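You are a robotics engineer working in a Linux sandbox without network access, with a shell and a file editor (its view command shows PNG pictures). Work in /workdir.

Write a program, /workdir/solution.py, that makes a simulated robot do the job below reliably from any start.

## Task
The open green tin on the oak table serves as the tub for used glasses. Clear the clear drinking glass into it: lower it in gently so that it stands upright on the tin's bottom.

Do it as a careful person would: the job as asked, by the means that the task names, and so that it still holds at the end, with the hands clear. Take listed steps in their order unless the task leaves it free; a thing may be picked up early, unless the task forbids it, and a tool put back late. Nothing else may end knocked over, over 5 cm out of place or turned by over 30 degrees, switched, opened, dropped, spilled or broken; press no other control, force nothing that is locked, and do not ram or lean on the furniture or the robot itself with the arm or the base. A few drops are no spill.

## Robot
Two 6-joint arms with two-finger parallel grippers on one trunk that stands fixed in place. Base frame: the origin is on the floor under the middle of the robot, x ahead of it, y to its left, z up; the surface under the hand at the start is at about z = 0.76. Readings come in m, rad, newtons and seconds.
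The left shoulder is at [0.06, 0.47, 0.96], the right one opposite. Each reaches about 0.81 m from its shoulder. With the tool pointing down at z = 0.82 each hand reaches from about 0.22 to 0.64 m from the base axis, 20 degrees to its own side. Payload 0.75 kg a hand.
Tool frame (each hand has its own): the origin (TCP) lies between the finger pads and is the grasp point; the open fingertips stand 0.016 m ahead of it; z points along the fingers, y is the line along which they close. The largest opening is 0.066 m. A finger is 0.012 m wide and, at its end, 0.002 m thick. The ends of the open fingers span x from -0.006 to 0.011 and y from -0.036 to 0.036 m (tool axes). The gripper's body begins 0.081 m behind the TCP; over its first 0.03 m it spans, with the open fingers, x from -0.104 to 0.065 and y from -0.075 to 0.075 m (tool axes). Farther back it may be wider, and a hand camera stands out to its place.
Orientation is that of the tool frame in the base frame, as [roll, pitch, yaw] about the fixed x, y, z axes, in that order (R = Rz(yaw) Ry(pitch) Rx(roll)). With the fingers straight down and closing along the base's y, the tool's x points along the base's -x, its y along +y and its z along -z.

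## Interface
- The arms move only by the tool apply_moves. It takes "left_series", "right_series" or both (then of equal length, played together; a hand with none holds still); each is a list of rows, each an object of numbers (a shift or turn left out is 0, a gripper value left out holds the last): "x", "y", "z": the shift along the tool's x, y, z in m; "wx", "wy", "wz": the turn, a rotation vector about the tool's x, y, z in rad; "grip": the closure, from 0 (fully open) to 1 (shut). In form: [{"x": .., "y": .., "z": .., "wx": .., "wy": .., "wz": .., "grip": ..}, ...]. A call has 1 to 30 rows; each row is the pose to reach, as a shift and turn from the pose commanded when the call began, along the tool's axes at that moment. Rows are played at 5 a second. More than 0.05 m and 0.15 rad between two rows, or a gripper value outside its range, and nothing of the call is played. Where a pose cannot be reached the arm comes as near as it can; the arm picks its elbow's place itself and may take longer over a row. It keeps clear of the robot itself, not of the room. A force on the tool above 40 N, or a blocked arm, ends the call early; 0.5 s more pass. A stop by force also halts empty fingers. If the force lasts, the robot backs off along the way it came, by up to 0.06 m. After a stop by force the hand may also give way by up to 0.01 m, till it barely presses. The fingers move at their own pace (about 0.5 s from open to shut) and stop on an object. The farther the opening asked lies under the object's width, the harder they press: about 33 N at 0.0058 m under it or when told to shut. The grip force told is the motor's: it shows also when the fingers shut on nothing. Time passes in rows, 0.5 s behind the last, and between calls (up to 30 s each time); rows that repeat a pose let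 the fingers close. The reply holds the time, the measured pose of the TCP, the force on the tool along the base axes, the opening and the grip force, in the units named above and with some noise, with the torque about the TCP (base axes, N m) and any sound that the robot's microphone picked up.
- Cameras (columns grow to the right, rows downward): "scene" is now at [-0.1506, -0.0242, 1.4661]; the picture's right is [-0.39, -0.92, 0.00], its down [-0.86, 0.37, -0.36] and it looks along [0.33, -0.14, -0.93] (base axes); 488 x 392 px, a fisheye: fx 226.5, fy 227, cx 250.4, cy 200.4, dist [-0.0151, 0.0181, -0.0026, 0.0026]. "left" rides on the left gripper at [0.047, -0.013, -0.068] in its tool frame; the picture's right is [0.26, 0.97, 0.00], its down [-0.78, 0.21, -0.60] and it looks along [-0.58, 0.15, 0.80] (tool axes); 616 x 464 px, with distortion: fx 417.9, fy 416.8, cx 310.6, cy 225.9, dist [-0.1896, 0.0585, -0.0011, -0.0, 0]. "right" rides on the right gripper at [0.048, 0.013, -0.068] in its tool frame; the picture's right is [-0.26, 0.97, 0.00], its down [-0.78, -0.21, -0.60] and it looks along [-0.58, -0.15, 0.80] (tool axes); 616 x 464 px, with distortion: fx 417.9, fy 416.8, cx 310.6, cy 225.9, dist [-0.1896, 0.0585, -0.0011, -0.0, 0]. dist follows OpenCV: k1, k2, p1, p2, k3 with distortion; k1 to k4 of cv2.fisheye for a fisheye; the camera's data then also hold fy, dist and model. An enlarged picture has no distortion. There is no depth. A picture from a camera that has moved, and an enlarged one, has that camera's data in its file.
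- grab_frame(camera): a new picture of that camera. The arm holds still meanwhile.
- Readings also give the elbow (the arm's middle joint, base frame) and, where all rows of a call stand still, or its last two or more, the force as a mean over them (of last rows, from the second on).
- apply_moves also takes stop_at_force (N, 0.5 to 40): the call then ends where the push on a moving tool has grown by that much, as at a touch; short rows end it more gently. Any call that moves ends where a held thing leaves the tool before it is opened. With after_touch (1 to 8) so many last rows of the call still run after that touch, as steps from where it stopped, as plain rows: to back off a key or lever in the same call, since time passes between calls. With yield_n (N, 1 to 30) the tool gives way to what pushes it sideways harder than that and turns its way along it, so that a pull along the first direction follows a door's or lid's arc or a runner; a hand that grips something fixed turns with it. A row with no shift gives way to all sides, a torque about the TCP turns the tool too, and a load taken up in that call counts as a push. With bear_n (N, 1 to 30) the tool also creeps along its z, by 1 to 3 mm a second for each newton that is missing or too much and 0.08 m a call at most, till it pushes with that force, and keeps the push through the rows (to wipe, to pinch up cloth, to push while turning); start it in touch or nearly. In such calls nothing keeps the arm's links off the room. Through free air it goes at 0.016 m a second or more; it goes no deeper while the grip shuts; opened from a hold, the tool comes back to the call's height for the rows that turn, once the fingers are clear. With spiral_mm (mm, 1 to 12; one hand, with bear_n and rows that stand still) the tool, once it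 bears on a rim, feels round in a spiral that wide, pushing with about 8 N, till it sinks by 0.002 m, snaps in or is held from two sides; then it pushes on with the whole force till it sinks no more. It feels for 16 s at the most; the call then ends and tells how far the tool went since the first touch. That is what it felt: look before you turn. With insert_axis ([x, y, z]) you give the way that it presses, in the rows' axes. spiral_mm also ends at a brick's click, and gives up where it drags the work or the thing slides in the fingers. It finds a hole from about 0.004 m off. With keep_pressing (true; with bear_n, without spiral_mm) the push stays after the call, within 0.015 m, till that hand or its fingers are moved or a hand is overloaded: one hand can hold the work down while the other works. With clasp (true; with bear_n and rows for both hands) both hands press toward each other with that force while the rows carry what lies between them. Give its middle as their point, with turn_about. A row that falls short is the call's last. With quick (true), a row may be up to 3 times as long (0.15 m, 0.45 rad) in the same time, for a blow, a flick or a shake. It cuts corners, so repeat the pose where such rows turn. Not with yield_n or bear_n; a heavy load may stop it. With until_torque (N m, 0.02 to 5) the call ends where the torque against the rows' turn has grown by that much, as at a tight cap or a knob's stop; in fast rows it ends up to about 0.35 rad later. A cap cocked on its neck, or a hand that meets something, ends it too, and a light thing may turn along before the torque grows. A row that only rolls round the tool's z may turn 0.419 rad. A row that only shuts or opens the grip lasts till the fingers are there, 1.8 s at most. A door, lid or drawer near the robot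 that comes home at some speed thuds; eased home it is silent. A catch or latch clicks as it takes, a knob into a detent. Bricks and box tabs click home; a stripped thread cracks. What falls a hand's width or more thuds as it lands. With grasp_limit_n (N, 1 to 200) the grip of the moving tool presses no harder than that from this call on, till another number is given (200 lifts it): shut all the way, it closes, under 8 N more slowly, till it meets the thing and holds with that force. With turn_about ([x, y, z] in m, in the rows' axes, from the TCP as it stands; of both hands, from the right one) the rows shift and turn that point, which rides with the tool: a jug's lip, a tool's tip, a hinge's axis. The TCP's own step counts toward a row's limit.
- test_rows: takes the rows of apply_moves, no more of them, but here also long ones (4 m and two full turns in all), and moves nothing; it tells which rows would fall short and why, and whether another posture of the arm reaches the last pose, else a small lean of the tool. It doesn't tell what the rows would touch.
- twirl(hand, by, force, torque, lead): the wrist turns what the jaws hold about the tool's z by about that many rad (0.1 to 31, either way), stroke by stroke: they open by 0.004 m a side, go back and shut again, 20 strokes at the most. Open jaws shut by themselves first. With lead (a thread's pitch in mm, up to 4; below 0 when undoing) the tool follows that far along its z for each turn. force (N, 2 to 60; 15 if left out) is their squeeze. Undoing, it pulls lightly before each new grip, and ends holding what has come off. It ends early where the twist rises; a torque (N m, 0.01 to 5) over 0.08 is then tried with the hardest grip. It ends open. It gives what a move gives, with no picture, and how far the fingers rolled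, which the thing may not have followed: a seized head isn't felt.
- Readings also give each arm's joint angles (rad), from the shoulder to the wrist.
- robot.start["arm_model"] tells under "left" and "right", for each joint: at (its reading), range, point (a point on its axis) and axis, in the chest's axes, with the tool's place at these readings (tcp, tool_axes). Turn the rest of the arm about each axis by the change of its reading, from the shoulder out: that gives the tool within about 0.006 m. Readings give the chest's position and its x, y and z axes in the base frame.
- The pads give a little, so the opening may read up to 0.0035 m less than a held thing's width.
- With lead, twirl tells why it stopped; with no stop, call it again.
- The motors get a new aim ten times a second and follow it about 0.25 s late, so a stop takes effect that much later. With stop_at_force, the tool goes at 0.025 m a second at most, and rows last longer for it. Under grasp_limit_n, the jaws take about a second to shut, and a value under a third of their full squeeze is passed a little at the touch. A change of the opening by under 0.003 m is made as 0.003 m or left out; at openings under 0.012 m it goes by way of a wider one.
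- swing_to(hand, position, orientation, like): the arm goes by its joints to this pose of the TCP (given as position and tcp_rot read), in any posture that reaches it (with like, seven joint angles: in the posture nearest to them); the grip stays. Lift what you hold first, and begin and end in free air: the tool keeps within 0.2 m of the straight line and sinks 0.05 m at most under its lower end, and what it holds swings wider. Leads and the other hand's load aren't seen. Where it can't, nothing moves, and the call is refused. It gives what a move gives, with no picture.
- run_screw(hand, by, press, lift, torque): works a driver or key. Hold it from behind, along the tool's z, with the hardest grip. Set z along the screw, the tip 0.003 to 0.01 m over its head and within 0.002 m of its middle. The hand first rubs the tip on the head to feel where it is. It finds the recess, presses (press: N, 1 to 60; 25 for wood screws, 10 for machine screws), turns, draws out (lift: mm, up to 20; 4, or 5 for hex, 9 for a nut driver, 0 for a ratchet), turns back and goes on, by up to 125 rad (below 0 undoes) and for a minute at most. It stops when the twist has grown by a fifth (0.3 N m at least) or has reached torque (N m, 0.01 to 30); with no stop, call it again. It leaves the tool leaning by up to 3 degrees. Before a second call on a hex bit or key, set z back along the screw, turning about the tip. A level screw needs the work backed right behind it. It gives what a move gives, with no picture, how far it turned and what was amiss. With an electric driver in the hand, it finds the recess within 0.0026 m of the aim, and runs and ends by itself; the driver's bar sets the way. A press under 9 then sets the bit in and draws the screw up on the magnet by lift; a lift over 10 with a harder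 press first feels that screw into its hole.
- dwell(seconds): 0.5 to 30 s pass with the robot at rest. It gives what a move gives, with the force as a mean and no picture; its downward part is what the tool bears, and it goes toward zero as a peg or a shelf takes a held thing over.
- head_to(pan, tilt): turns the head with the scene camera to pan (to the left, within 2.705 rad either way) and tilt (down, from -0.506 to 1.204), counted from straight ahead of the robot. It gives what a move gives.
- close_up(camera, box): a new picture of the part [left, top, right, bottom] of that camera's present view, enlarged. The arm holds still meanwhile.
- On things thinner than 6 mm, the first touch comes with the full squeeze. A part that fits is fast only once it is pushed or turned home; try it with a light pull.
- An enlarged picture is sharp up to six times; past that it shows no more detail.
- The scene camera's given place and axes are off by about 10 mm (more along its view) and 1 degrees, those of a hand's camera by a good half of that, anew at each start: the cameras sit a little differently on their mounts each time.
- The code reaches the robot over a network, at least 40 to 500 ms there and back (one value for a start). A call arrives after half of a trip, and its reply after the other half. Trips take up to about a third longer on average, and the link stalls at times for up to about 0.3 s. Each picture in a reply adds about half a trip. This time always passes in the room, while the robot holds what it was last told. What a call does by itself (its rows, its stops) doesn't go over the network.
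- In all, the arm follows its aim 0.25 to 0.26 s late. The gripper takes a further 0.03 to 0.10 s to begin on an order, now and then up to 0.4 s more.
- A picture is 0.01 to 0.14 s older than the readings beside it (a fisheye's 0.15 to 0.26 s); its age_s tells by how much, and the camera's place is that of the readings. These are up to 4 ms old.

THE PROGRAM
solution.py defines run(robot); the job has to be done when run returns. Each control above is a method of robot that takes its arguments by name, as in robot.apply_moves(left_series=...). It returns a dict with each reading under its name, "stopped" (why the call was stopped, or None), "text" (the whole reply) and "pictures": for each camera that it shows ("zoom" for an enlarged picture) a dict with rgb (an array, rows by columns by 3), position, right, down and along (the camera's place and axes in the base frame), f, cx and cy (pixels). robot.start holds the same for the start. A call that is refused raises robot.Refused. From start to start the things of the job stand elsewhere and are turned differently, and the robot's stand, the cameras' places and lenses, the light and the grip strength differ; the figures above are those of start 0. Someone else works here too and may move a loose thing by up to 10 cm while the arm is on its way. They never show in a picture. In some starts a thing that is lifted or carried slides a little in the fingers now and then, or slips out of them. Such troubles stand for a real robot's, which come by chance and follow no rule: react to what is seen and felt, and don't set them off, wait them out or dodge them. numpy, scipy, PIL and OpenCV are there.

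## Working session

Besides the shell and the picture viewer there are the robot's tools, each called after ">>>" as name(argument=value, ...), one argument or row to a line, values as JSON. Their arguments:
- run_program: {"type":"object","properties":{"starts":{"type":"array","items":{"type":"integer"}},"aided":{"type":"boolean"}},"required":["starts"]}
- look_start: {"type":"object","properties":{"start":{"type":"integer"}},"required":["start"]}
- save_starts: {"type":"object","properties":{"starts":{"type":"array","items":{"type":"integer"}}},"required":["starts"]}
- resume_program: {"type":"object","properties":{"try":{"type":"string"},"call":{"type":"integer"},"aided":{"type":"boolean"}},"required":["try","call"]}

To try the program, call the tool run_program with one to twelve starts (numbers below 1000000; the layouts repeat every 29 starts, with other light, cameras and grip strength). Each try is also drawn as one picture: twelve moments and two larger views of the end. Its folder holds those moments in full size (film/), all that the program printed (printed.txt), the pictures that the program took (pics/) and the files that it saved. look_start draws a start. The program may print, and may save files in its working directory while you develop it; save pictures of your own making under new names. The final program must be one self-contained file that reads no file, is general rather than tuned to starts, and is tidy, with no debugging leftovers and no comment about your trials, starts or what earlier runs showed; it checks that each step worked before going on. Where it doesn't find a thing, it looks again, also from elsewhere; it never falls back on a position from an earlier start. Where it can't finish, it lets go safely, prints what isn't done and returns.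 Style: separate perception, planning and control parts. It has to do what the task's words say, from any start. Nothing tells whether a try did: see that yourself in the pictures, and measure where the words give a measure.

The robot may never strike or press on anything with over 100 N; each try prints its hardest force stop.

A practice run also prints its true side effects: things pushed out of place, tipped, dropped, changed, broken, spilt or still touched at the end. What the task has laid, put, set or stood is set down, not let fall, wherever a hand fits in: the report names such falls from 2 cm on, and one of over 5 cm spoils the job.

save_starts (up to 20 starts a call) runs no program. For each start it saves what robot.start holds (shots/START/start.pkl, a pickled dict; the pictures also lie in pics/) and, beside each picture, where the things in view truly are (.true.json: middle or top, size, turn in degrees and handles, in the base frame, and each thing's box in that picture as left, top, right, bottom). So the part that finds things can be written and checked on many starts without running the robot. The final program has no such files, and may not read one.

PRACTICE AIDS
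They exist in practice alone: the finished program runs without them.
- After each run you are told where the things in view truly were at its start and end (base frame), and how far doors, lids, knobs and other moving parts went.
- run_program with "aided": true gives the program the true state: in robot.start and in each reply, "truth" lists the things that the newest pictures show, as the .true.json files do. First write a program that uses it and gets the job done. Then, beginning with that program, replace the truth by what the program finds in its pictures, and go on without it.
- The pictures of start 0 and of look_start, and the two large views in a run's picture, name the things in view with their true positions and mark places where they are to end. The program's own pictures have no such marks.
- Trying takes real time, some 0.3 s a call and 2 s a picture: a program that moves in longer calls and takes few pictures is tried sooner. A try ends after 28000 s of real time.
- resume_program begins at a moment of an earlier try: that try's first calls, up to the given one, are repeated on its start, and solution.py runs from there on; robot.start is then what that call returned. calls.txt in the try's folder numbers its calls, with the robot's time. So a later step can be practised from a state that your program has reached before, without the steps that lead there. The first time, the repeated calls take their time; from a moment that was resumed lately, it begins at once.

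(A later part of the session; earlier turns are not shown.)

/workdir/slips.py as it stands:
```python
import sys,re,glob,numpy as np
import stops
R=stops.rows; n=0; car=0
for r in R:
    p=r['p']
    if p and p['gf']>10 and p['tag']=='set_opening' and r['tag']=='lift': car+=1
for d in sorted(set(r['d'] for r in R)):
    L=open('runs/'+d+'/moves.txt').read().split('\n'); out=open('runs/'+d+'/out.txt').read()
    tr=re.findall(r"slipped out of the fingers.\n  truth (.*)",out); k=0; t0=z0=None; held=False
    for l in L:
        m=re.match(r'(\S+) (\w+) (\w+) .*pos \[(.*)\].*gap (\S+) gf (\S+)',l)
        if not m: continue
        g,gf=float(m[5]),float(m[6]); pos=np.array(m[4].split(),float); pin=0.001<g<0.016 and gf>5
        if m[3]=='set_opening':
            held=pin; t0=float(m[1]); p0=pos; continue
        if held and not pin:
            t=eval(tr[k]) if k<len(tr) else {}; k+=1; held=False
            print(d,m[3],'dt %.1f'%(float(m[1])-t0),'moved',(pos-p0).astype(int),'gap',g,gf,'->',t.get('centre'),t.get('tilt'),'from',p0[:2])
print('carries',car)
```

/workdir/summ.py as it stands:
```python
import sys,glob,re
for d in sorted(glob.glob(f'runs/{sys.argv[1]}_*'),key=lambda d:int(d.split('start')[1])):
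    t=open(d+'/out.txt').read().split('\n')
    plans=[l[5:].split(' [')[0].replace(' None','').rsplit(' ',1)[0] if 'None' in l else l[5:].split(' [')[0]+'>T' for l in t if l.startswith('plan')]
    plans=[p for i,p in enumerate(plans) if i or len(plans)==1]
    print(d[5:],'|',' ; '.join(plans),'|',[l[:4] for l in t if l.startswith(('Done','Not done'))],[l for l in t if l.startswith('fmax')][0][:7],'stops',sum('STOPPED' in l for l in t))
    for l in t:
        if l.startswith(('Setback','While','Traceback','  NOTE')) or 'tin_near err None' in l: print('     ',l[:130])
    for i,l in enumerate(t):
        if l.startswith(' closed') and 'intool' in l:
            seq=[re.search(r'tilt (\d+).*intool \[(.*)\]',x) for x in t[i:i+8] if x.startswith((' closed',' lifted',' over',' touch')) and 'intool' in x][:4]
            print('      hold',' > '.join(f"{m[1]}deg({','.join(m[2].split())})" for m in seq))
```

View /workdir/view/a.png

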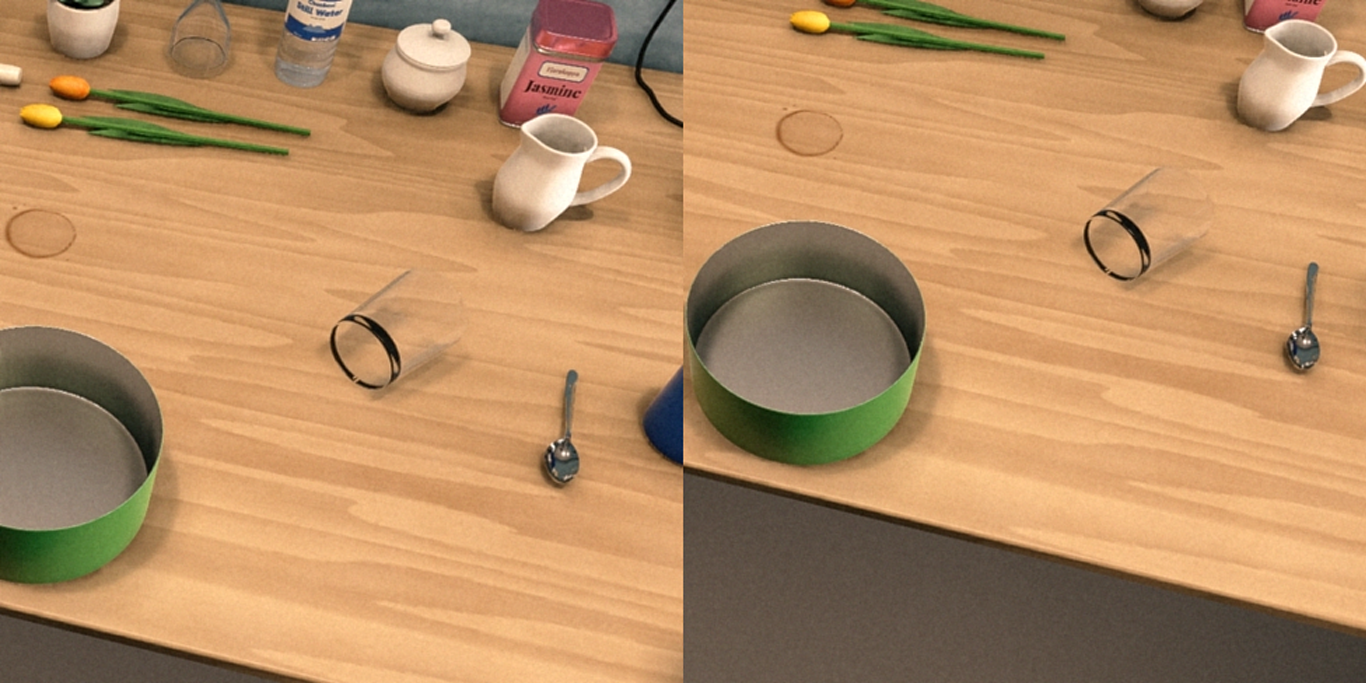

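>>> run_program(
  starts=[116,117,119,121,123,124,125,126,127,128,129,132],
  aided=true,
)

```text
start 116: the program ran to its end; ended at 105 s after 94 calls; force stops 0; side effects: none; picture: runs/024_start116/film.png
truly, at the start (base frame, m): tumbler middle [0.324, -0.087, 0.806], turned 30.0 degrees; games tin middle [0.419, 0.112, 0.802], turned -92.0 degrees; remote power key middle [0.506, 0.272, 0.784], slid to -0.0 (shut 0.0, open 0.002); remote louder key middle [0.54, 0.27, 0.784], slid to -0.0 (shut 0.0, open 0.002); remote channel key middle [0.54, 0.29, 0.784], slid to -0.0 (shut 0.0, open 0.002); remote quieter key middle [0.564, 0.27, 0.784], slid to -0.0 (shut 0.0, open 0.002); remote mute key middle [0.564, 0.29, 0.784], slid to -0.0 (shut 0.0, open 0.002); television remote middle [0.575, 0.28, 0.772], turned 180.0 degrees; left table drawer middle [0.46, 0.3, 0.65], slid to 0.0 (shut 0.0, open 0.33); lid middle [0.42, 0.55, 0.777], turned 90.0 degrees; sponge middle [0.65, 0.4, 0.776]
truly, at the end (base frame, m): tumbler middle [0.388, 0.132, 0.81], turned 72.0 degrees; games tin middle [0.419, 0.113, 0.802], turned -91.0 degrees; lid middle [0.42, 0.55, 0.777], turned 90.0 degrees; teaspoon middle [0.546, -0.44, 0.767], turned 170.0 degrees; mug middle [0.556, -0.56, 0.807], turned -120.0 degrees; remote power key middle [0.506, 0.272, 0.784], slid to -0.0 (shut 0.0, open 0.002); remote channel key middle [0.54, 0.29, 0.784], slid to -0.0 (shut 0.0, open 0.002)
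truly, parts that move: remote power key slides from 0 (shut) to 2 (open) mm: -0 at the start, -0 to -0 on the way, -0 at the end; remote louder key slides from 0 (shut) to 2 (open) mm: -0 at the start, -0 to -0 on the way, -0 at the end; remote channel key slides from 0 (shut) to 2 (open) mm: -0 at the start, -0 to -0 on the way, -0 at the end; remote quieter key slides from 0 (shut) to 2 (open) mm: -0 at the start, -0 to -0 on the way, -0 at the end; remote mute key slides from 0 (shut) to 2 (open) mm: -0 at the start, -0 to -0 on the way, -0 at the end; left table drawer slides from 0 (shut) to 330 (open) mm: 0 at the start, 0 to 0 on the way, 0 at the end; right table drawer slides from 0 (shut) to 330 (open) mm: 0 at the start, 0 to 0 on the way, 0 at the end

start 117: the program ran to its end; ended at 86 s after 62 calls; force stops 0; side effects: none; picture: runs/024_start117/film.png
truly, at the start (base frame, m): tumbler middle [0.369, -0.14, 0.806], turned 65.0 degrees; games tin middle [0.365, 0.073, 0.802], turned 56.0 degrees; remote louder key middle [0.501, 0.27, 0.784], slid to -0.0 (shut 0.0, open 0.002); remote channel key middle [0.501, 0.29, 0.784], slid to -0.0 (shut 0.0, open 0.002); remote quieter key middle [0.525, 0.27, 0.784], slid to -0.0 (shut 0.0, open 0.002); remote mute key middle [0.525, 0.29, 0.784], slid to -0.0 (shut 0.0, open 0.002); television remote middle [0.536, 0.28, 0.772], turned 180.0 degrees
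truly, at the end (base frame, m): tumbler middle [0.36, 0.075, 0.81], turned 52.0 degrees; games tin middle [0.365, 0.073, 0.802], turned 56.0 degrees; lid middle [0.37, 0.55, 0.777], turned 90.0 degrees; mug middle [0.517, -0.56, 0.807], turned -120.0 degrees; teaspoon middle [0.507, -0.44, 0.767], turned 170.0 degrees; remote power key middle [0.467, 0.272, 0.784], slid to -0.0 (shut 0.0, open 0.002); remote channel key middle [0.501, 0.29, 0.784], slid to -0.0 (shut 0.0, open 0.002); remote louder key middle [0.501, 0.27, 0.784], slid to -0.0 (shut 0.0, open 0.002); remote mute key middle [0.525, 0.29, 0.784], slid to -0.0 (shut 0.0, open 0.002); mug middle [0.517, -0.72, 0.807], turned -70.0 degrees; remote quieter key middle [0.525, 0.27, 0.784], slid to -0.0 (shut 0.0, open 0.002)
truly, parts that move: remote louder key slides from 0 (shut) to 2 (open) mm: -0 at the start, -0 to -0 on the way, -0 at the end; remote channel key slides from 0 (shut) to 2 (open) mm: -0 at the start, -0 to -0 on the way, -0 at the end; remote quieter key slides from 0 (shut) to 2 (open) mm: -0 at the start, -0 to -0 on the way, -0 at the end; remote mute key slides from 0 (shut) to 2 (open) mm: -0 at the start, -0 to -0 on the way, -0 at the end; remote power key slides from 0 (shut) to 2 (open) mm: -0 at the start, -0 to -0 on the way, -0 at the end; spray trigger turns from 0 (shut) to 20 (open) degrees: -0 at the start, -0 to -0 on the way, -0 at the end

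start 119: the program ran to its end; ended at 102 s after 85 calls; force stops 0; side effects: none; picture: runs/024_start119/film.png
truly, at the start (base frame, m): tumbler middle [0.343, -0.101, 0.806], turned 2.0 degrees; games tin middle [0.408, 0.141, 0.802], turned 161.0 degrees; remote power key middle [0.6, 0.45, 0.784], slid to -0.0 (shut 0.0, open 0.002); remote louder key middle [0.634, 0.448, 0.784], slid to -0.0 (shut 0.0, open 0.002); remote channel key middle [0.634, 0.468, 0.784], slid to -0.0 (shut 0.0, open 0.002)
truly, at the end (base frame, m): tumbler middle [0.422, 0.136, 0.81], turned 19.0 degrees; games tin middle [0.408, 0.141, 0.802], turned 161.0 degrees; lid middle [0.42, 0.7, 0.777], turned 90.0 degrees
truly, parts that move: remote power key slides from 0 (shut) to 2 (open) mm: -0 at the start, -0 to -0 on the way, -0 at the end; remote louder key slides from 0 (shut) to 2 (open) mm: -0 at the start, -0 to -0 on the way, -0 at the end; remote channel key slides from 0 (shut) to 2 (open) mm: -0 at the start, -0 to -0 on the way, -0 at the end; right table drawer slides from 0 (shut) to 330 (open) mm: 0 at the start, 0 to 0 on the way, 0 at the end; remote quieter key slides from 0 (shut) to 2 (open) mm: -0 at the start, -0 to -0 on the way, -0 at the end; remote mute key slides from 0 (shut) to 2 (open) mm: -0 at the start, -0 to -0 on the way, -0 at the end; left table drawer slides from 0 (shut) to 330 (open) mm: 0 at the start, 0 to 0 on the way, 0 at the end

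start 121: the program ran to its end; ended at 149 s after 114 calls; force stops 0; side effects: none; picture: runs/024_start121/film.png
truly, at the start (base frame, m): tumbler middle [0.441, -0.165, 0.806], turned 11.0 degrees; games tin middle [0.459, 0.137, 0.802], turned -163.0 degrees
truly, at the end (base frame, m): tumbler middle [0.453, 0.119, 0.81], turned 14.0 degrees; games tin middle [0.459, 0.137, 0.802], turned -163.0 degrees; lid middle [0.42, 0.5, 0.777], turned 90.0 degrees
truly, parts that move: left table drawer slides from 0 (shut) to 330 (open) mm: 0 at the start, 0 to 0 on the way, 0 at the end; remote power key slides from 0 (shut) to 2 (open) mm: -0 at the start, -0 to -0 on the way, -0 at the end; right table drawer slides from 0 (shut) to 330 (open) mm: 0 at the start, 0 to 0 on the way, 0 at the end; remote louder key slides from 0 (shut) to 2 (open) mm: -0 at the start, -0 to -0 on the way, -0 at the end; remote channel key slides from 0 (shut) to 2 (open) mm: -0 at the start, -0 to -0 on the way, -0 at the end; remote quieter key slides from 0 (shut) to 2 (open) mm: -0 at the start, -0 to -0 on the way, -0 at the end; remote mute key slides from 0 (shut) to 2 (open) mm: -0 at the start, -0 to -0 on the way, -0 at the end

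start 123: the program ran to its end; ended at 83 s after 63 calls; force stops 0; side effects: none; picture: runs/024_start123/film.png
truly, at the start (base frame, m): tumbler middle [0.412, -0.205, 0.806], turned 41.0 degrees; games tin middle [0.379, 0.091, 0.802], turned -117.0 degrees; lid middle [0.37, 0.35, 0.777], turned 90.0 degrees; remote power key middle [0.55, 0.12, 0.784], slid to -0.0 (shut 0.0, open 0.002); remote channel key middle [0.584, 0.138, 0.784], slid to -0.0 (shut 0.0, open 0.002); remote louder key middle [0.584, 0.118, 0.784], slid to -0.0 (shut 0.0, open 0.002); remote mute key middle [0.608, 0.138, 0.784], slid to -0.0 (shut 0.0, open 0.002); sponge middle [0.6, 0.2, 0.776]; remote quieter key middle [0.608, 0.118, 0.784], slid to -0.0 (shut 0.0, open 0.002); television remote middle [0.619, 0.128, 0.772], turned 180.0 degrees; coaster middle [0.62, 0.32, 0.763], turned -90.0 degrees
truly, at the end (base frame, m): tumbler middle [0.378, 0.082, 0.81], turned 27.0 degrees; games tin middle [0.379, 0.091, 0.802], turned -117.0 degrees; lid middle [0.37, 0.35, 0.777], turned 90.0 degrees; surface cleaner spray middle [0.62, 0.47, 0.895], turned -90.0 degrees
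truly, parts that move: remote power key slides from 0 (shut) to 2 (open) mm: -0 at the start, -0 to -0 on the way, -0 at the end; remote channel key slides from 0 (shut) to 2 (open) mm: -0 at the start, -0 to -0 on the way, -0 at the end; remote louder key slides from 0 (shut) to 2 (open) mm: -0 at the start, -0 to -0 on the way, -0 at the end; remote mute key slides from 0 (shut) to 2 (open) mm: -0 at the start, -0 to -0 on the way, -0 at the end; remote quieter key slides from 0 (shut) to 2 (open) mm: -0 at the start, -0 to -0 on the way, -0 at the end; spray trigger turns from 0 (shut) to 20 (open) degrees: -0 at the start, -0 to -0 on the way, -0 at the end; left table drawer slides from 0 (shut) to 330 (open) mm: 0 at the start, 0 to 0 on the way, 0 at the end; right table drawer slides from 0 (shut) to 330 (open) mm: 0 at the start, 0 to 0 on the way, 0 at the end

start 124: the program ran to its end; ended at 79 s after 74 calls; force stops 0; side effects: none; picture: runs/024_start124/film.png
truly, at the start (base frame, m): tumbler middle [0.49, -0.137, 0.806], turned -10.0 degrees; games tin middle [0.416, 0.081, 0.802], turned -29.0 degrees; remote power key middle [0.6, 0.345, 0.784], slid to -0.0 (shut 0.0, open 0.002); right table drawer middle [0.46, -0.25, 0.65], slid to 0.0 (shut 0.0, open 0.33); remote louder key middle [0.634, 0.343, 0.784], slid to -0.0 (shut 0.0, open 0.002)
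truly, at the end (base frame, m): tumbler middle [0.421, 0.069, 0.81], turned -37.0 degrees; games tin middle [0.416, 0.081, 0.802], turned -29.0 degrees; lid middle [0.42, 0.7, 0.777], turned 90.0 degrees
truly, parts that move: remote power key slides from 0 (shut) to 2 (open) mm: -0 at the start, -0 to -0 on the way, -0 at the end; right table drawer slides from 0 (shut) to 330 (open) mm: 0 at the start, 0 to 0 on the way, 0 at the end; remote louder key slides from 0 (shut) to 2 (open) mm: -0 at the start, -0 to -0 on the way, -0 at the end; remote quieter key slides from 0 (shut) to 2 (open) mm: -0 at the start, -0 to -0 on the way, -0 at the end; remote channel key slides from 0 (shut) to 2 (open) mm: -0 at the start, -0 to -0 on the way, -0 at the end; remote mute key slides from 0 (shut) to 2 (open) mm: -0 at the start, -0 to -0 on the way, -0 at the end; left table drawer slides from 0 (shut) to 330 (open) mm: 0 at the start, 0 to 0 on the way, 0 at the end

start 125: the program ran to its end; ended at 152 s after 93 calls; force stops 0; side effects: none; picture: runs/024_start125/film.png
truly, at the start (base frame, m): tumbler middle [0.439, -0.094, 0.806], turned 50.0 degrees; games tin middle [0.459, 0.149, 0.802], turned -103.0 degrees; remote power key middle [0.55, 0.42, 0.784], slid to -0.0 (shut 0.0, open 0.002); remote louder key middle [0.584, 0.418, 0.784], slid to -0.0 (shut 0.0, open 0.002); remote channel key middle [0.584, 0.438, 0.784], slid to -0.0 (shut 0.0, open 0.002); teaspoon middle [0.59, -0.292, 0.767], turned 170.0 degrees; remote quieter key middle [0.608, 0.418, 0.784], slid to -0.0 (shut 0.0, open 0.002); remote mute key middle [0.608, 0.438, 0.784], slid to -0.0 (shut 0.0, open 0.002); television remote middle [0.619, 0.428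, 0.772], turned 180.0 degrees; sponge middle [0.6, 0.5, 0.776]
truly, at the end (base frame, m): tumbler middle [0.454, 0.147, 0.81], turned 138.0 degrees; games tin middle [0.459, 0.149, 0.802], turned -103.0 degrees; lid middle [0.37, 0.65, 0.777], turned 90.0 degrees; remote power key middle [0.55, 0.42, 0.784], slid to -0.0 (shut 0.0, open 0.002); remote channel key middle [0.584, 0.438, 0.784], slid to -0.0 (shut 0.0, open 0.002); remote louder key middle [0.584, 0.418, 0.784], slid to -0.0 (shut 0.0, open 0.002)
truly, parts that move: remote power key slides from 0 (shut) to 2 (open) mm: -0 at the start, -0 to -0 on the way, -0 at the end; remote louder key slides from 0 (shut) to 2 (open) mm: -0 at the start, -0 to -0 on the way, -0 at the end; remote channel key slides from 0 (shut) to 2 (open) mm: -0 at the start, -0 to -0 on the way, -0 at the end; remote quieter key slides from 0 (shut) to 2 (open) mm: -0 at the start, -0 to -0 on the way, -0 at the end; remote mute key slides from 0 (shut) to 2 (open) mm: -0 at the start, -0 to -0 on the way, -0 at the end

start 126: the program ran to its end; ended at 70 s after 64 calls; force stops 0; side effects: none; picture: runs/024_start126/film.png
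truly, at the start (base frame, m): tumbler middle [0.299, -0.15, 0.806], turned 57.0 degrees; games tin middle [0.425, 0.091, 0.802], turned 40.0 degrees; television remote middle [0.558, 0.33, 0.772], turned 180.0 degrees
truly, at the end (base frame, m): tumbler middle [0.418, 0.093, 0.81], turned 57.0 degrees; games tin middle [0.425, 0.091, 0.802], turned 40.0 degrees; lid middle [0.37, 0.6, 0.777], turned 90.0 degrees; mug middle [0.539, -0.51, 0.807], turned -120.0 degrees; remote power key middle [0.489, 0.322, 0.784], slid to -0.0 (shut 0.0, open 0.002); teaspoon middle [0.529, -0.39, 0.767], turned 170.0 degrees; remote channel key middle [0.523, 0.34, 0.784], slid to -0.0 (shut 0.0, open 0.002); remote louder key middle [0.523, 0.32, 0.784], slid to -0.0 (shut 0.0, open 0.002); remote mute key middle [0.547, 0.34, 0.784], slid to -0.0 (shut 0.0, open 0.002); mug middle [0.539, -0.67, 0.807], turned -70.0 degrees; remote quieter key middle [0.547, 0.32, 0.784], slid to -0.0 (shut 0.0, open 0.002)
truly, parts that move: remote power key slides from 0 (shut) to 2 (open) mm: -0 at the start, -0 to -0 on the way, -0 at the end; remote channel key slides from 0 (shut) to 2 (open) mm: -0 at the start, -0 to -0 on the way, -0 at the end; remote louder key slides from 0 (shut) to 2 (open) mm: -0 at the start, -0 to -0 on the way, -0 at the end; remote mute key slides from 0 (shut) to 2 (open) mm: -0 at the start, -0 to -0 on the way, -0 at the end; remote quieter key slides from 0 (shut) to 2 (open) mm: -0 at the start, -0 to -0 on the way, -0 at the end; right table drawer slides from 0 (shut) to 330 (open) mm: 0 at the start, 0 to 0 on the way, 0 at the end

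start 127: the program ran to its end; ended at 1009 s after 970 calls; force stops 0; side effects: tumbler was dropped, not set down; picture: runs/024_start127/film.png
truly, at the start (base frame, m): tumbler middle [0.447, -0.094, 0.806], turned -1.0 degrees; games tin middle [0.338, 0.098, 0.802], turned 40.0 degrees; remote power key middle [0.473, 0.372, 0.784], slid to -0.0 (shut 0.0, open 0.002); teaspoon middle [0.513, -0.34, 0.767], turned 170.0 degrees; remote louder key middle [0.507, 0.37, 0.784], slid to -0.0 (shut 0.0, open 0.002); remote channel key middle [0.507, 0.39, 0.784], slid to -0.0 (shut 0.0, open 0.002); remote quieter key middle [0.531, 0.37, 0.784], slid to -0.0 (shut 0.0, open 0.002); remote mute key middle [0.531, 0.39, 0.784], slid to -0.0 (shut 0.0, open 0.002); television remote middle [0.542, 0.38, 0.772], turned -180.0 degrees
truly, at the end (base frame, m): tumbler middle [0.516, -0.151, 0.798], turned 37.0 degrees; games tin middle [0.338, 0.098, 0.802], turned 40.0 degrees; lid middle [0.37, 0.65, 0.777], turned 90.0 degrees; mug middle [0.523, -0.62, 0.807], turned -70.0 degrees; mug middle [0.523, -0.459, 0.807], turned -120.0 degrees; remote power key middle [0.473, 0.372, 0.784], slid to -0.0 (shut 0.0, open 0.002); remote channel key middle [0.507, 0.39, 0.784], slid to -0.0 (shut 0.0, open 0.002); remote louder key middle [0.507, 0.37, 0.784], slid to -0.0 (shut 0.0, open 0.002)
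truly, parts that move: remote power key slides from 0 (shut) to 2 (open) mm: -0 at the start, -0 to -0 on the way, -0 at the end; remote louder key slides from 0 (shut) to 2 (open) mm: -0 at the start, -0 to -0 on the way, -0 at the end; remote channel key slides from 0 (shut) to 2 (open) mm: -0 at the start, -0 to -0 on the way, -0 at the end; remote quieter key slides from 0 (shut) to 2 (open) mm: -0 at the start, -0 to -0 on the way, -0 at the end; remote mute key slides from 0 (shut) to 2 (open) mm: -0 at the start, -0 to -0 on the way, -0 at the end; spray trigger turns from 0 (shut) to 20 (open) degrees: -0 at the start, -0 to -0 on the way, -0 at the end

start 128: the program ran to its end; ended at 87 s after 77 calls; force stops 0; side effects: none; picture: runs/024_start128/film.png
truly, at the start (base frame, m): tumbler middle [0.275, -0.166, 0.806], turned -100.0 degrees; games tin middle [0.38, 0.084, 0.802], turned 139.0 degrees; remote power key middle [0.483, 0.272, 0.784], slid to -0.0 (shut 0.0, open 0.002); remote louder key middle [0.517, 0.27, 0.784], slid to -0.0 (shut 0.0, open 0.002); remote channel key middle [0.517, 0.29, 0.784], slid to -0.0 (shut 0.0, open 0.002); remote quieter key middle [0.541, 0.27, 0.784], slid to -0.0 (shut 0.0, open 0.002); remote mute key middle [0.541, 0.29, 0.784], slid to -0.0 (shut 0.0, open 0.002); television remote middle [0.552, 0.28, 0.772], turned 180.0 degrees
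truly, at the end (base frame, m): tumbler middle [0.386, 0.079, 0.81], turned -138.0 degrees; games tin middle [0.38, 0.083, 0.802], turned 138.0 degrees; lid middle [0.37, 0.55, 0.777], turned 90.0 degrees; mug middle [0.533, -0.56, 0.807], turned -120.0 degrees; teaspoon middle [0.523, -0.44, 0.767], turned 170.0 degrees; remote power key middle [0.483, 0.272, 0.784], slid to -0.0 (shut 0.0, open 0.002); remote channel key middle [0.517, 0.29, 0.784], slid to -0.0 (shut 0.0, open 0.002); remote louder key middle [0.517, 0.27, 0.784], slid to -0.0 (shut 0.0, open 0.002); remote mute key middle [0.541, 0.29, 0.784], slid to -0.0 (shut 0.0, open 0.002)
truly, parts that move: remote power key slides from 0 (shut) to 2 (open) mm: -0 at the start, -0 to -0 on the way, -0 at the end; remote louder key slides from 0 (shut) to 2 (open) mm: -0 at the start, -0 to -0 on the way, -0 at the end; remote channel key slides from 0 (shut) to 2 (open) mm: -0 at the start, -0 to -0 on the way, -0 at the end; remote quieter key slides from 0 (shut) to 2 (open) mm: -0 at the start, -0 to -0 on the way, -0 at the end; remote mute key slides from 0 (shut) to 2 (open) mm: -0 at the start, -0 to -0 on the way, -0 at the end; spray trigger turns from 0 (shut) to 20 (open) degrees: -0 at the start, -0 to -0 on the way, -0 at the end

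start 129: the program ran to its end; ended at 90 s after 72 calls; force stops 0; side effects: none; picture: runs/024_start129/film.png
truly, at the start (base frame, m): tumbler middle [0.425, -0.175, 0.806], turned 115.0 degrees; games tin middle [0.449, 0.076, 0.802], turned -86.0 degrees; teaspoon middle [0.624, -0.34, 0.767], turned 170.0 degrees
truly, at the end (base frame, m): tumbler middle [0.438, 0.084, 0.81], turned 76.0 degrees; games tin middle [0.449, 0.076, 0.802], turned -86.0 degrees; lid middle [0.37, 0.65, 0.777], turned 90.0 degrees; remote power key middle [0.584, 0.372, 0.784], slid to -0.0 (shut 0.0, open 0.002)
truly, parts that move: remote power key slides from 0 (shut) to 2 (open) mm: -0 at the start, -0 to -0 on the way, -0 at the end; remote louder key slides from 0 (shut) to 2 (open) mm: -0 at the start, -0 to -0 on the way, -0 at the end; remote quieter key slides from 0 (shut) to 2 (open) mm: -0 at the start, -0 to -0 on the way, -0 at the end; remote channel key slides from 0 (shut) to 2 (open) mm: -0 at the start, -0 to -0 on the way, -0 at the end; remote mute key slides from 0 (shut) to 2 (open) mm: -0 at the start, -0 to -0 on the way, -0 at the end

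start 132: the program ran to its end; ended at 69 s after 61 calls; force stops 0; side effects: none; picture: runs/024_start132/film.png
truly, at the start (base frame, m): tumbler middle [0.455, -0.692, 0.806], turned -149.0 degrees; games tin middle [0.621, -0.445, 0.802], turned 47.0 degrees
truly, at the end (base frame, m): tumbler middle [0.625, -0.431, 0.81], turned -132.0 degrees; games tin middle [0.621, -0.445, 0.802], turned 47.0 degrees
truly, parts that move: remote quieter key slides from 0 (shut) to 2 (open) mm: -0 at the start, -0 to -0 on the way, -0 at the end; remote mute key slides from 0 (shut) to 2 (open) mm: -0 at the start, -0 to -0 on the way, -0 at the end; remote channel key slides from 0 (shut) to 2 (open) mm: -0 at the start, -0 to -0 on the way, -0 at the end; right table drawer slides from 0 (shut) to 330 (open) mm: 0 at the start, 0 to 0 on the way, 0 at the end; left table drawer slides from 0 (shut) to 330 (open) mm: 0 at the start, 0 to 0 on the way, 0 at the end; remote louder key slides from 0 (shut) to 2 (open) mm: -0 at the start, -0 to -0 on the way, -0 at the end
```

```bash
cd /workdir; ls; ls runs | tail -30; python3 summ.py 024 | uniq | tail -60; python3 slips.py 024
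```

```text
__pycache__
build.sh
col.py
edge.py
exp2.py
exp3.py
exp_main.py
held.py
kin.py
lib_exp.py
mkexp.sh
mont.py
off1.py
off2.py
off3.py
pics
pinch.py
rect.py
relay.py
rings.py
runs
sheet.py
shots
slips.py
sol.py
sol_old.py
solution.py
src
src_v1
src_v2
src_v3
start0
stops.py
summ.py
tab.py
tips0.py
tips1.py
tips2.py
tips3.py
tw.py
tz.py
view
022_start2
022_start31
022_start43
022_start44
022_start60
022_start73
023_start1000
023_start1001
023_start1004
023_start1008
023_start1013
023_start1019
023_start1021
023_start1026
023_start1029
023_start1037
023_start1046
023_start73
024_start116
024_start117
024_start119
024_start121
024_start123
024_start124
024_start125
024_start126
024_start127
024_start128
024_start129
024_start132
024_start116 | left 17.5 1 ; right 30.0 -1 ; left 35.0 1 | ['Done'] fmax 31 stops 0
      Setback: the glass is no longer where it was seen.
        NOTE left hand out of reach, approached as far as the arm can: row 1 (row 1: the arm can't take that pose from this posture; sho
      hold 7deg(20,-40,23) > 7deg(20,-42,23) > 7deg(19,-37,24) > 5deg(36,-38,23)
024_start117 | right 20.0 -1 | ['Done'] fmax 28 stops 0
      hold 3deg(13,35,19) > 3deg(12,35,19) > 4deg(14,37,23) > 5deg(13,36,19)
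024_start119 | left 20.0 1 ; left 10.0 1 | ['Done'] fmax 30 stops 1
      Setback: the glass slipped out of the fingers.
      hold 11deg(9,-24,16)
      hold 6deg(6,-24,13) > 8deg(6,-26,14) > 9deg(5,-31,11) > 10deg(5,-30,18)
024_start121 | right 0.0 -1>T ; right 0.0 -1>T ; left 10.0 1 | ['Done'] fmax 28 stops 0
      Setback: the glass is no longer where it was seen.
      hold 4deg(8,34,12) > 5deg(7,33,12) > 3deg(7,33,14) > 4deg(7,33,13)
      hold 3deg(0,-26,8) > 4deg(0,-25,8) > 6deg(4,-30,7) > 5deg(2,-31,8)
024_start123 | right 27.5 -1 | ['Done'] fmax 34 stops 0
      hold 2deg(16,27,23) > 5deg(14,30,24) > 4deg(18,26,24) > 4deg(15,24,25)
024_start124 | right 27.5 -1 ; right 27.5 -1 | ['Done'] fmax 35 stops 0
      Setback: the glass is no longer where it was seen.
      hold 3deg(21,37,23) > 5deg(20,33,25) > 5deg(15,31,24) > 6deg(16,33,24)
024_start125 | right 0.0 -1>T ; left 17.5 1 ; left 12.5 -1 | ['Done'] fmax 30 stops 1
      Setback: the glass is no longer where it was seen.
      Setback: the glass slipped out of the fingers.
      hold 2deg(9,-34,16)
      hold 6deg(5,34,9) > 6deg(4,35,37) > 3deg(10,33,45) > 3deg(9,34,49)
024_start126 | left 25.0 1 | ['Done'] fmax 33 stops 0
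      hold 3deg(17,-38,21) > 3deg(17,-37,22) > 3deg(18,-35,23) > 3deg(16,-36,23)
024_start127 | right 25.0 -1 | ['Not '] fmax 21 stops 1
        NOTE heard: thud
      Setback: the glass slipped out of the fingers.
      Setback: no upright glass is to be seen.
      hold 8deg(9,29,19) > 7deg(10,32,20)
024_start128 | right 22.5 -1 ; right 22.5 -1 | ['Done'] fmax 31 stops 0
      Setback: the glass is no longer where it was seen.
      hold 8deg(13,39,15) > 8deg(10,36,16) > 13deg(10,49,11) > 13deg(12,50,10)
024_start129 | right 30.0 -1 ; right 30.0 -1 | ['Done'] fmax 33 stops 0
      Setback: the glass is no longer where it was seen.
      hold 2deg(20,42,29) > 1deg(30,35,60) > 5deg(26,27,65) > 3deg(25,33,59)
024_start132 | right 0.0 -1 | ['Done'] fmax 28 stops 0
      hold 4deg(4,42,9) > 3deg(5,43,11) > 2deg(3,36,14) > 2deg(4,36,13)
024_start119 lift dt 4.7 moved [-8 20 99] gap 0.0 24.8 -> [0.351, -0.063, 0.806] 0 from [363. -85.]
024_start125 lift dt 6.2 moved [-11  17  98] gap 0.0 22.8 -> [0.382, -0.042, 0.806] 0 from [412. -30.]
024_start127 tin_near dt 9.6 moved [-63  96 155] gap 0.0 25.4 -> [0.516, -0.151, 0.798] 87 from [ 471. -108.]
carries 15
```

```bash
cd /workdir; cat src/a_head.py src/b_perception.py
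```

```text
"""Stand the clear drinking glass upright in the open green tin.

The glass is wider than the jaws, so it is pinched by its wall, one finger
inside and one outside. The scene camera finds glass, tin and free table; the
hand cameras, calibrated on their own fingertips, give the exact places. Where
no arm has a good hold at both ends, the glass is first set down on the table
where the other arm can take it.
"""
from collections import Counter
from contextlib import suppress
from dataclasses import dataclass, replace

import cv2
import numpy as np
from scipy import ndimage
from scipy.optimize import least_squares
from scipy.spatial.transform import Rotation

# The things (m).
TABLE_Z = 0.76
GLASS_HEIGHT = 0.092
GLASS_RADIUS = 0.040
RIM_RADIUS = 0.038          # to the middle of the wall, which shows as a dark ring
RIM_Z = TABLE_Z + GLASS_HEIGHT
TIN_HEIGHT = 0.085
TIN_RADIUS = 0.098
TIN_FLOOR = 0.004

# The robot (m).
SHOULDERS = {"left": np.array([0.06, 0.47, 0.96]), "right": np.array([0.06, -0.47, 0.96])}
UPPER_ARM, FOREARM, HAND_LENGTH = 0.306, 0.300, 0.200
STAND_FRONT = 0.22          # low fingers have to keep ahead of this x
FULL_OPENING = 0.066
PAD_X = 0.0025              # the pads' middle, along the tool's x
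TIP_Z = 0.0165              # the fingertips, along the tool's z

UP = np.array([0.0, 0.0, 1.0])


def unit(vector):
    return vector / np.linalg.norm(vector, axis=-1, keepdims=True)


def level(vector):
    """The horizontal part of a vector."""
    return np.asarray(vector) * [1.0, 1.0, 0.0]


def apart(a, b):
    """The horizontal distance between points."""
    return np.linalg.norm(level(np.asarray(a) - b), axis=-1)


def at_height(point, z):
    return level(point) + z * UP


def bearing(angle):
    """Horizontal unit vectors at these angles from the base's x."""
    return np.stack([np.cos(angle), np.sin(angle), np.zeros_like(angle)], axis=-1)


def turn_between(a, b):
    """The smallest rotation that takes the unit vector a to b."""
    return Rotation.align_vectors([b], [a])[0].as_matrix()


# ---------------------------------------------------------------- perception

class View:
    """A picture with its camera; shift corrects the camera's given place."""

    def __init__(self, picture, shift=0.0):
        self.data = picture
        self.position = np.asarray(picture["position"], float) + shift
        self.axes = np.array([picture["right"], picture["down"], picture["along"]], float)
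        self.rgb = cv2.GaussianBlur(np.asarray(picture["rgb"], np.float32), (0, 0), 0.6)
        total = self.rgb.sum(axis=2) + 24.0
        red, green, blue = np.moveaxis(self.rgb, 2, 0) / total
        self.brightness = np.log(total)
        self.greenness = green - np.maximum(red, blue)
        self.glare = np.clip((self.rgb[..., 0] - 230.0) / 20.0, 0.0, 1.0)
        yellow = (red + green) / 2 - blue
        self.yellowness = yellow + self.glare * np.maximum(np.minimum(0.8 * yellow, 0.13 - yellow), 0.0)  # unbleached
        self.redness = red - green

    def project(self, points):
        """The pixels (column, row) of points; far outside for those out of sight."""
        x, y, z = np.moveaxis((points - self.position) @ self.axes.T, -1, 0)
        model, k = self.data.get("model"), self.data.get("dist")
        off_axis = np.hypot(x, y) + 1e-9
        angle = np.arctan2(off_axis, z)
        if model == "fisheye":
            scale = angle * np.polyval([k[3], k[2], k[1], k[0], 1.0], angle ** 2) / off_axis
            a, b = x * scale, y * scale
            hidden = angle > 1.5
        else:
            a, b = x / np.maximum(z, 1e-6), y / np.maximum(z, 1e-6)
            hidden = angle > 1.35
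            if model is not None:
                r2 = a * a + b * b
                scale = np.polyval([k[4], k[1], k[0], 1.0], r2)
                a, b = (a * scale + 2 * k[2] * a * b + k[3] * (r2 + 2 * a * a),
                        b * scale + 2 * k[3] * a * b + k[2] * (r2 + 2 * b * b))
                hidden = angle > 1.0
        pixels = np.stack([self.data["cx"] + self.data["f"] * a,
                           self.data["cy"] + self.data.get("fy", self.data["f"]) * b], axis=-1)
        return np.where(hidden[..., None], -1e4, pixels)

    @staticmethod
    def sample(image, pixels):
        """The image's values at the pixels; NaN outside."""
        return ndimage.map_coordinates(image, [pixels[..., 1], pixels[..., 0]], order=1, cval=np.nan)

    def onto(self, point, z):
        """Where the line of sight through a point has the height z."""
        sight = point - self.position
        return self.position + sight * (z - self.position[2]) / sight[2]

    def pixels_per_metre(self, point):
        step = 0.001 * unit(np.cross(point - self.position, UP))
        return np.linalg.norm(self.project(point + step) - self.project(point)) / 0.001

    def rectify(self, image, grid):
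        """The image as seen on a level grid of points."""
        cell = np.linalg.norm(grid[1, 0] - grid[0, 0])
        blur = 0.4 * cell * self.pixels_per_metre(grid[len(grid) // 2, grid.shape[1] // 2])
        if blur > 0.5:
            image = cv2.GaussianBlur(image, (0, 0), min(blur, 3.0))
        return self.sample(image, self.project(grid))


@dataclass
class Circle:
    centre: np.ndarray
    normal: np.ndarray
    support: float          # the share of the circle that the picture confirms


def level_grid(centre, half, cell):
    steps = np.arange(-half, half + cell / 2, cell)
    x, y = np.meshgrid(steps, steps, indexing="ij")
    return np.dstack([x, y, np.zeros_like(x)]) + centre


def peaks(score, spacing, count):
    """The indices of the highest local maxima of a map."""
    found = np.argwhere((score == ndimage.maximum_filter(score, spacing)) & (score > 0))
    return [tuple(index) for index in found[np.argsort(-score[tuple(found.T)])[:count]]]


def dark_line(view, pixels, step, scale):
    """Along each profile, how much darker a rim-wide band is than both its sides."""
    band = 0.0026 * scale / step
    profile = ndimage.gaussian_filter1d(view.sample(view.brightness, pixels), max(0.3 * band, 0.5), axis=1)
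    side = int(round(band + 1.2 / step))
    padded = np.pad(profile, ((0, 0), (side, side)), constant_values=np.nan)
    return (np.minimum(padded[:, :-2 * side], padded[:, 2 * side:]) - profile) / 0.09


def grey_to_colour(view, pixels, step, scale):
    """Along each profile, the step from the tin's grey inside to its paint or the oak."""
    profile = view.sample(view.yellowness, pixels)
    return ndimage.gaussian_filter1d(profile, 1.2 / step, axis=1, order=1) * (3.0 / step) / 0.03


def fit_circle(view, detector, centre, radius, windows, tilt_sigma):
    """Fit a nearly level circle of known radius to where the detector exceeds 1."""
    spokes = bearing(np.linspace(0, 2 * np.pi, 90, endpoint=False))
    tangents = np.cross(UP, spokes)
    prior = np.array([0.05, 0.05, 0.03, tilt_sigma, tilt_sigma])
    step = 0.5

    def outline(change, turned=0.0):
        tilt = Rotation.from_rotvec([change[3], change[4], 0.0])
        return view.project(centre + change[:3] + radius * tilt.apply(spokes + turned * tangents))

    change = np.zeros(5)
    for window in windows:
        pixels = outline(change)
        along = outline(change, 0.01) - pixels
        outward = np.stack([along[:, 1], -along[:, 0]], axis=1)
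        outward /= np.linalg.norm(outward, axis=1, keepdims=True) + 1e-9
        outward *= np.sign(np.median(np.sum(outward * (pixels - view.project(centre + change[:3])), axis=1)))
        scale = np.clip(view.pixels_per_metre(centre + change[:3]), 100.0, 8000.0)
        width = max(window * scale, 1.5)
        offsets = np.arange(-1, 1, step / (width + 0.006 * scale + 6)) * (width + 0.006 * scale + 6)
        response = np.nan_to_num(detector(view, pixels[:, None] + offsets[:, None] * outward[:, None], step, scale))
        response[:, np.abs(offsets) > width] = 0.0
        is_peak = (response == ndimage.maximum_filter1d(response, 3, axis=1)) & (response > 1.0)
        is_peak &= np.abs(offsets) < width - step
        merit = is_peak * np.sqrt(np.abs(response)) * (1.0 - 0.5 * (offsets / width) ** 2)
        seen = is_peak.any(axis=1)
        if seen.sum() < 15:
            return None
        marks = pixels + offsets[merit.argmax(axis=1), None] * outward

        def misses(change):
            return np.sum((outline(change) - marks) * outward, axis=1)[seen]

        def residuals(change):
            spread = max(0.2 * width, 0.5)
            miss = misses(change) / spread
            return np.r_[np.sign(miss) * np.sqrt(np.log1p(miss ** 2)), change / prior]

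        change = least_squares(residuals, change, x_scale=prior).x
    support = np.sum(np.abs(misses(change)) < max(0.0008 * scale, 1.0)) / len(spokes)
    normal = Rotation.from_rotvec([change[3], change[4], 0.0]).apply(UP)
    return Circle(centre + change[:3], normal, support)


def ring_candidates(view, around, half, count):
    """Places at the height of 'around' where a dark ring of the rim's size may lie."""
    cell, side = 0.002, 2.4
    grid = level_grid(around, half + 1.3 * RIM_RADIUS, cell)
    flat = view.rectify(view.brightness, grid).astype(np.float32)
    radii = RIM_RADIUS / cell * np.arange(0.84, 1.2, 0.05)
    votes = np.zeros((len(radii),) + flat.shape, np.float32)

    def shifted(image, by, fill):
        matrix = np.float32([[1, 0, by[1]], [0, 1, by[0]]])
        return cv2.warpAffine(image, matrix, image.shape[::-1], borderValue=fill)

    for way in bearing(np.linspace(0, np.pi, 18, endpoint=False)):
        ridge = np.minimum(shifted(flat, side * way, np.nan), shifted(flat, -side * way, np.nan)) - flat
        ridge = cv2.dilate(np.clip(np.nan_to_num(ridge) - 0.02, 0.0, 0.12), np.ones((3, 3)))
        ridge -= cv2.blur(ridge, (15, 15))
        for vote, radius in zip(votes, radii):
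            vote += shifted(ridge, radius * way, 0.0) + shifted(ridge, -radius * way, 0.0)
    places = []
    for index in peaks(votes.max(axis=0), 15, count):
        size = radii[votes[(slice(None),) + index].argmax()] * cell / RIM_RADIUS
        places.append(view.position + (grid[index] - view.position) / size)
    return places


def find_rims(view, around, half, tilt_sigma):
    """The dark rings near 'around' that may be the rim of the upright glass, best first."""
    rims = [fit_circle(view, dark_line, place, RIM_RADIUS, (0.007, 0.005, 0.003, 0.002), tilt_sigma)
            for place in ring_candidates(view, around, half, 4)]
    return sorted((rim for rim in rims if rim and rim.support > 0.5), key=lambda rim: -rim.support)


def tin_candidates(view, around, half, cell):
    """Places where a green wall stands below an evenly grey opening of the tin's size, best first."""
    grid = level_grid(around, half, cell)
    green = np.clip((view.greenness - 0.03) / 0.03, 0.0, 1.0)
    toward = level(view.position - grid)
    facing = np.arctan2(toward[..., 1], toward[..., 0])

    def pixels(angles, radii, depths):
        return np.array([view.project(grid + TIN_RADIUS * r * bearing(facing + a) - TIN_HEIGHT * d * UP)
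                         for a in angles for r in radii for d in depths])

    all_round = np.linspace(0, 2 * np.pi, 10, endpoint=False)
    wall = view.sample(green, pixels(np.linspace(-0.9, 0.9, 7), [1.0], [0.2, 0.5, 0.8]))
    inside, beyond = pixels(all_round, [0.5, 0.9], [0.0]), pixels(all_round, [1.15], [0.0])
    tint = np.nan_to_num(view.sample(view.yellowness, inside), nan=1.0)
    grey = np.minimum(np.percentile(tint, 30, axis=0), 0.09)      # as the light of the day shows it
    opening = np.clip((grey + 0.05 - tint) / 0.025, 0.0, 1.0) * (1.0 - np.nan_to_num(view.sample(green, inside)))
    outline = np.clip((np.nan_to_num(view.sample(view.yellowness, beyond)) - grey - 0.02) / 0.03, 0.0, 1.0)
    score = np.sqrt(np.nan_to_num(wall, nan=0.15).mean(axis=0)) * opening.mean(axis=0) * (0.2 + 0.8 * outline.mean(axis=0))
    return [grid[index] for index in peaks(score, int(0.1 / cell), 3) if score[index] > 0.15]


def fit_tin(view, place, tilt_sigma):
    """The tin's rim, starting from a place within about 2 cm of it."""
    rim = fit_circle(view, grey_to_colour, place, TIN_RADIUS, (0.025, 0.015, 0.008, 0.004, 0.003), tilt_sigma)
    return rim if rim and rim.support > 0.4 else None


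def finger_outline():
    """Points on the open fingers' outline in the tool frame, and their edges' directions."""
    far, near = (np.array([PAD_X + x, FULL_OPENING / 2, TIP_Z]) for x in (-0.005, 0.005))
    back = near + [0.0, 0.001, 0.0]
    corners = [(far + 0.025 * np.array([-0.17, 0.0, -1.0]), far), (far, near),
               (back, back + 0.017 * np.array([0.247, 0.30, -1.0]))]
    shares = np.linspace(0.1, 0.9, 8)[:, None]
    points = np.vstack([a + shares * (b - a) for a, b in corners])
    edges = np.repeat([unit(b - a) for a, b in corners], len(shares), axis=0)
    return np.vstack([points, points * [1, -1, 1]]), np.vstack([edges, -edges * [1, -1, 1]])


def camera_offset(view, pose):
    """Where a hand camera truly sits against its given place (tool axes), from its open fingers.

    Returns the offset and how clearly the fingers showed (0 to 1).
    """
    points, edges = finger_outline()
    points = pose.position + points @ pose.rotation.T
    along = view.project(points + 0.001 * edges @ pose.rotation.T) - view.project(points)
    outward = unit(np.stack([along[:, 1], -along[:, 0]], axis=1))
    offset = np.zeros(3)
    for cell, reach, margin in ((0.0015, 12, 5.0), (0.0004, 5, 1.5)):
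        steps = np.arange(-reach, reach + 1) * cell
        trials = offset + np.stack(np.meshgrid(steps, steps, 1.6 * steps), axis=-1).reshape(-1, 3) @ view.axes
        pixels = view.project(points - trials[:, None])
        inside, outside = (view.sample(view.brightness, pixels + way * margin * outward) for way in (-1, 1))
        contrast = np.clip(np.nan_to_num(outside - inside) / 0.8, 0.0, 1.0).mean(axis=1)
        offset = trials[contrast >= 0.99 * contrast.max()].mean(axis=0)
    return pose.rotation.T @ offset, contrast.max()


def straighten(circle, pose):
    """Correct a level circle seen by a hand for that hand's unread tilt.

    Returns the circle's centre, and the rotation from true to read orientations.
    """
    misread = turn_between(UP, circle.normal)
    return pose.position + misread.T @ (circle.centre - pose.position), misread


@dataclass
class TableMap:
    points: np.ndarray      # a level grid on the table top
    clearance: np.ndarray   # each point's distance to the nearest edge or thing

    def at(self, places):
        cell = self.points[1, 0, 0] - self.points[0, 0, 0]
        index = (places - self.points[0, 0])[..., :2] / cell
        return ndimage.map_coordinates(self.clearance, np.moveaxis(index, -1, 0), order=1)


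def map_table(view, around, glass, tolerance):
    """The bare stretch of table top on which the glass stands; more tolerance passes over fainter marks."""
    cell = 0.004
    grid = level_grid(at_height(around, TABLE_Z), 0.36, cell)
    light, yellow, red, glare = (view.rectify(image, grid)
                                 for image in (view.brightness, view.yellowness, view.redness, view.glare))
    with np.errstate(invalid="ignore"):
        oak = (apart(grid, glass) < 0.13) & (yellow > 0.05) & (red > -0.01)
        if not oak.any():
            return TableMap(grid, np.zeros(oak.shape))
        light = np.minimum(light - np.median(light[oak]), 0.2)      # sunlight makes no edge
        bleached = (glare > 0.25) & (yellow > 0.05)
        if np.sum(oak & ~bleached) > 50:
            oak &= ~bleached
        tints = np.array([(yellow - np.median(yellow[oak])) / 0.055, (red - np.median(red[oak])) / 0.035])
        bare = np.where(bleached, tints, np.abs(tints)).max(axis=0) < tolerance
        edge = np.where(apart(grid, glass) < 0.075, 0.2, 0.09 * np.sqrt(tolerance))     # the glass has a shadow
        bare &= (light > -0.7) & (np.hypot(*np.gradient(light)) < edge)
    for height in np.linspace(0.0, GLASS_HEIGHT, 8):
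        behind = view.onto(at_height(glass, TABLE_Z + height), TABLE_Z)
        bare |= apart(grid, behind) < GLASS_RADIUS * (1.0 + 0.5 * height / GLASS_HEIGHT)
    specks, count = ndimage.label(~bare, np.ones((3, 3)))
    bare |= (np.bincount(specks.ravel(), minlength=count + 1) < 12)[specks]
    clearance = ndimage.distance_transform_edt(np.pad(bare, 1))[1:-1, 1:-1] * cell - cell / 2
    parts, _ = ndimage.label(clearance > 0.025)
    own = parts.flat[apart(grid, glass).argmin()]
    return TableMap(grid, np.where((parts == own) & (own > 0), clearance, 0.0))
```

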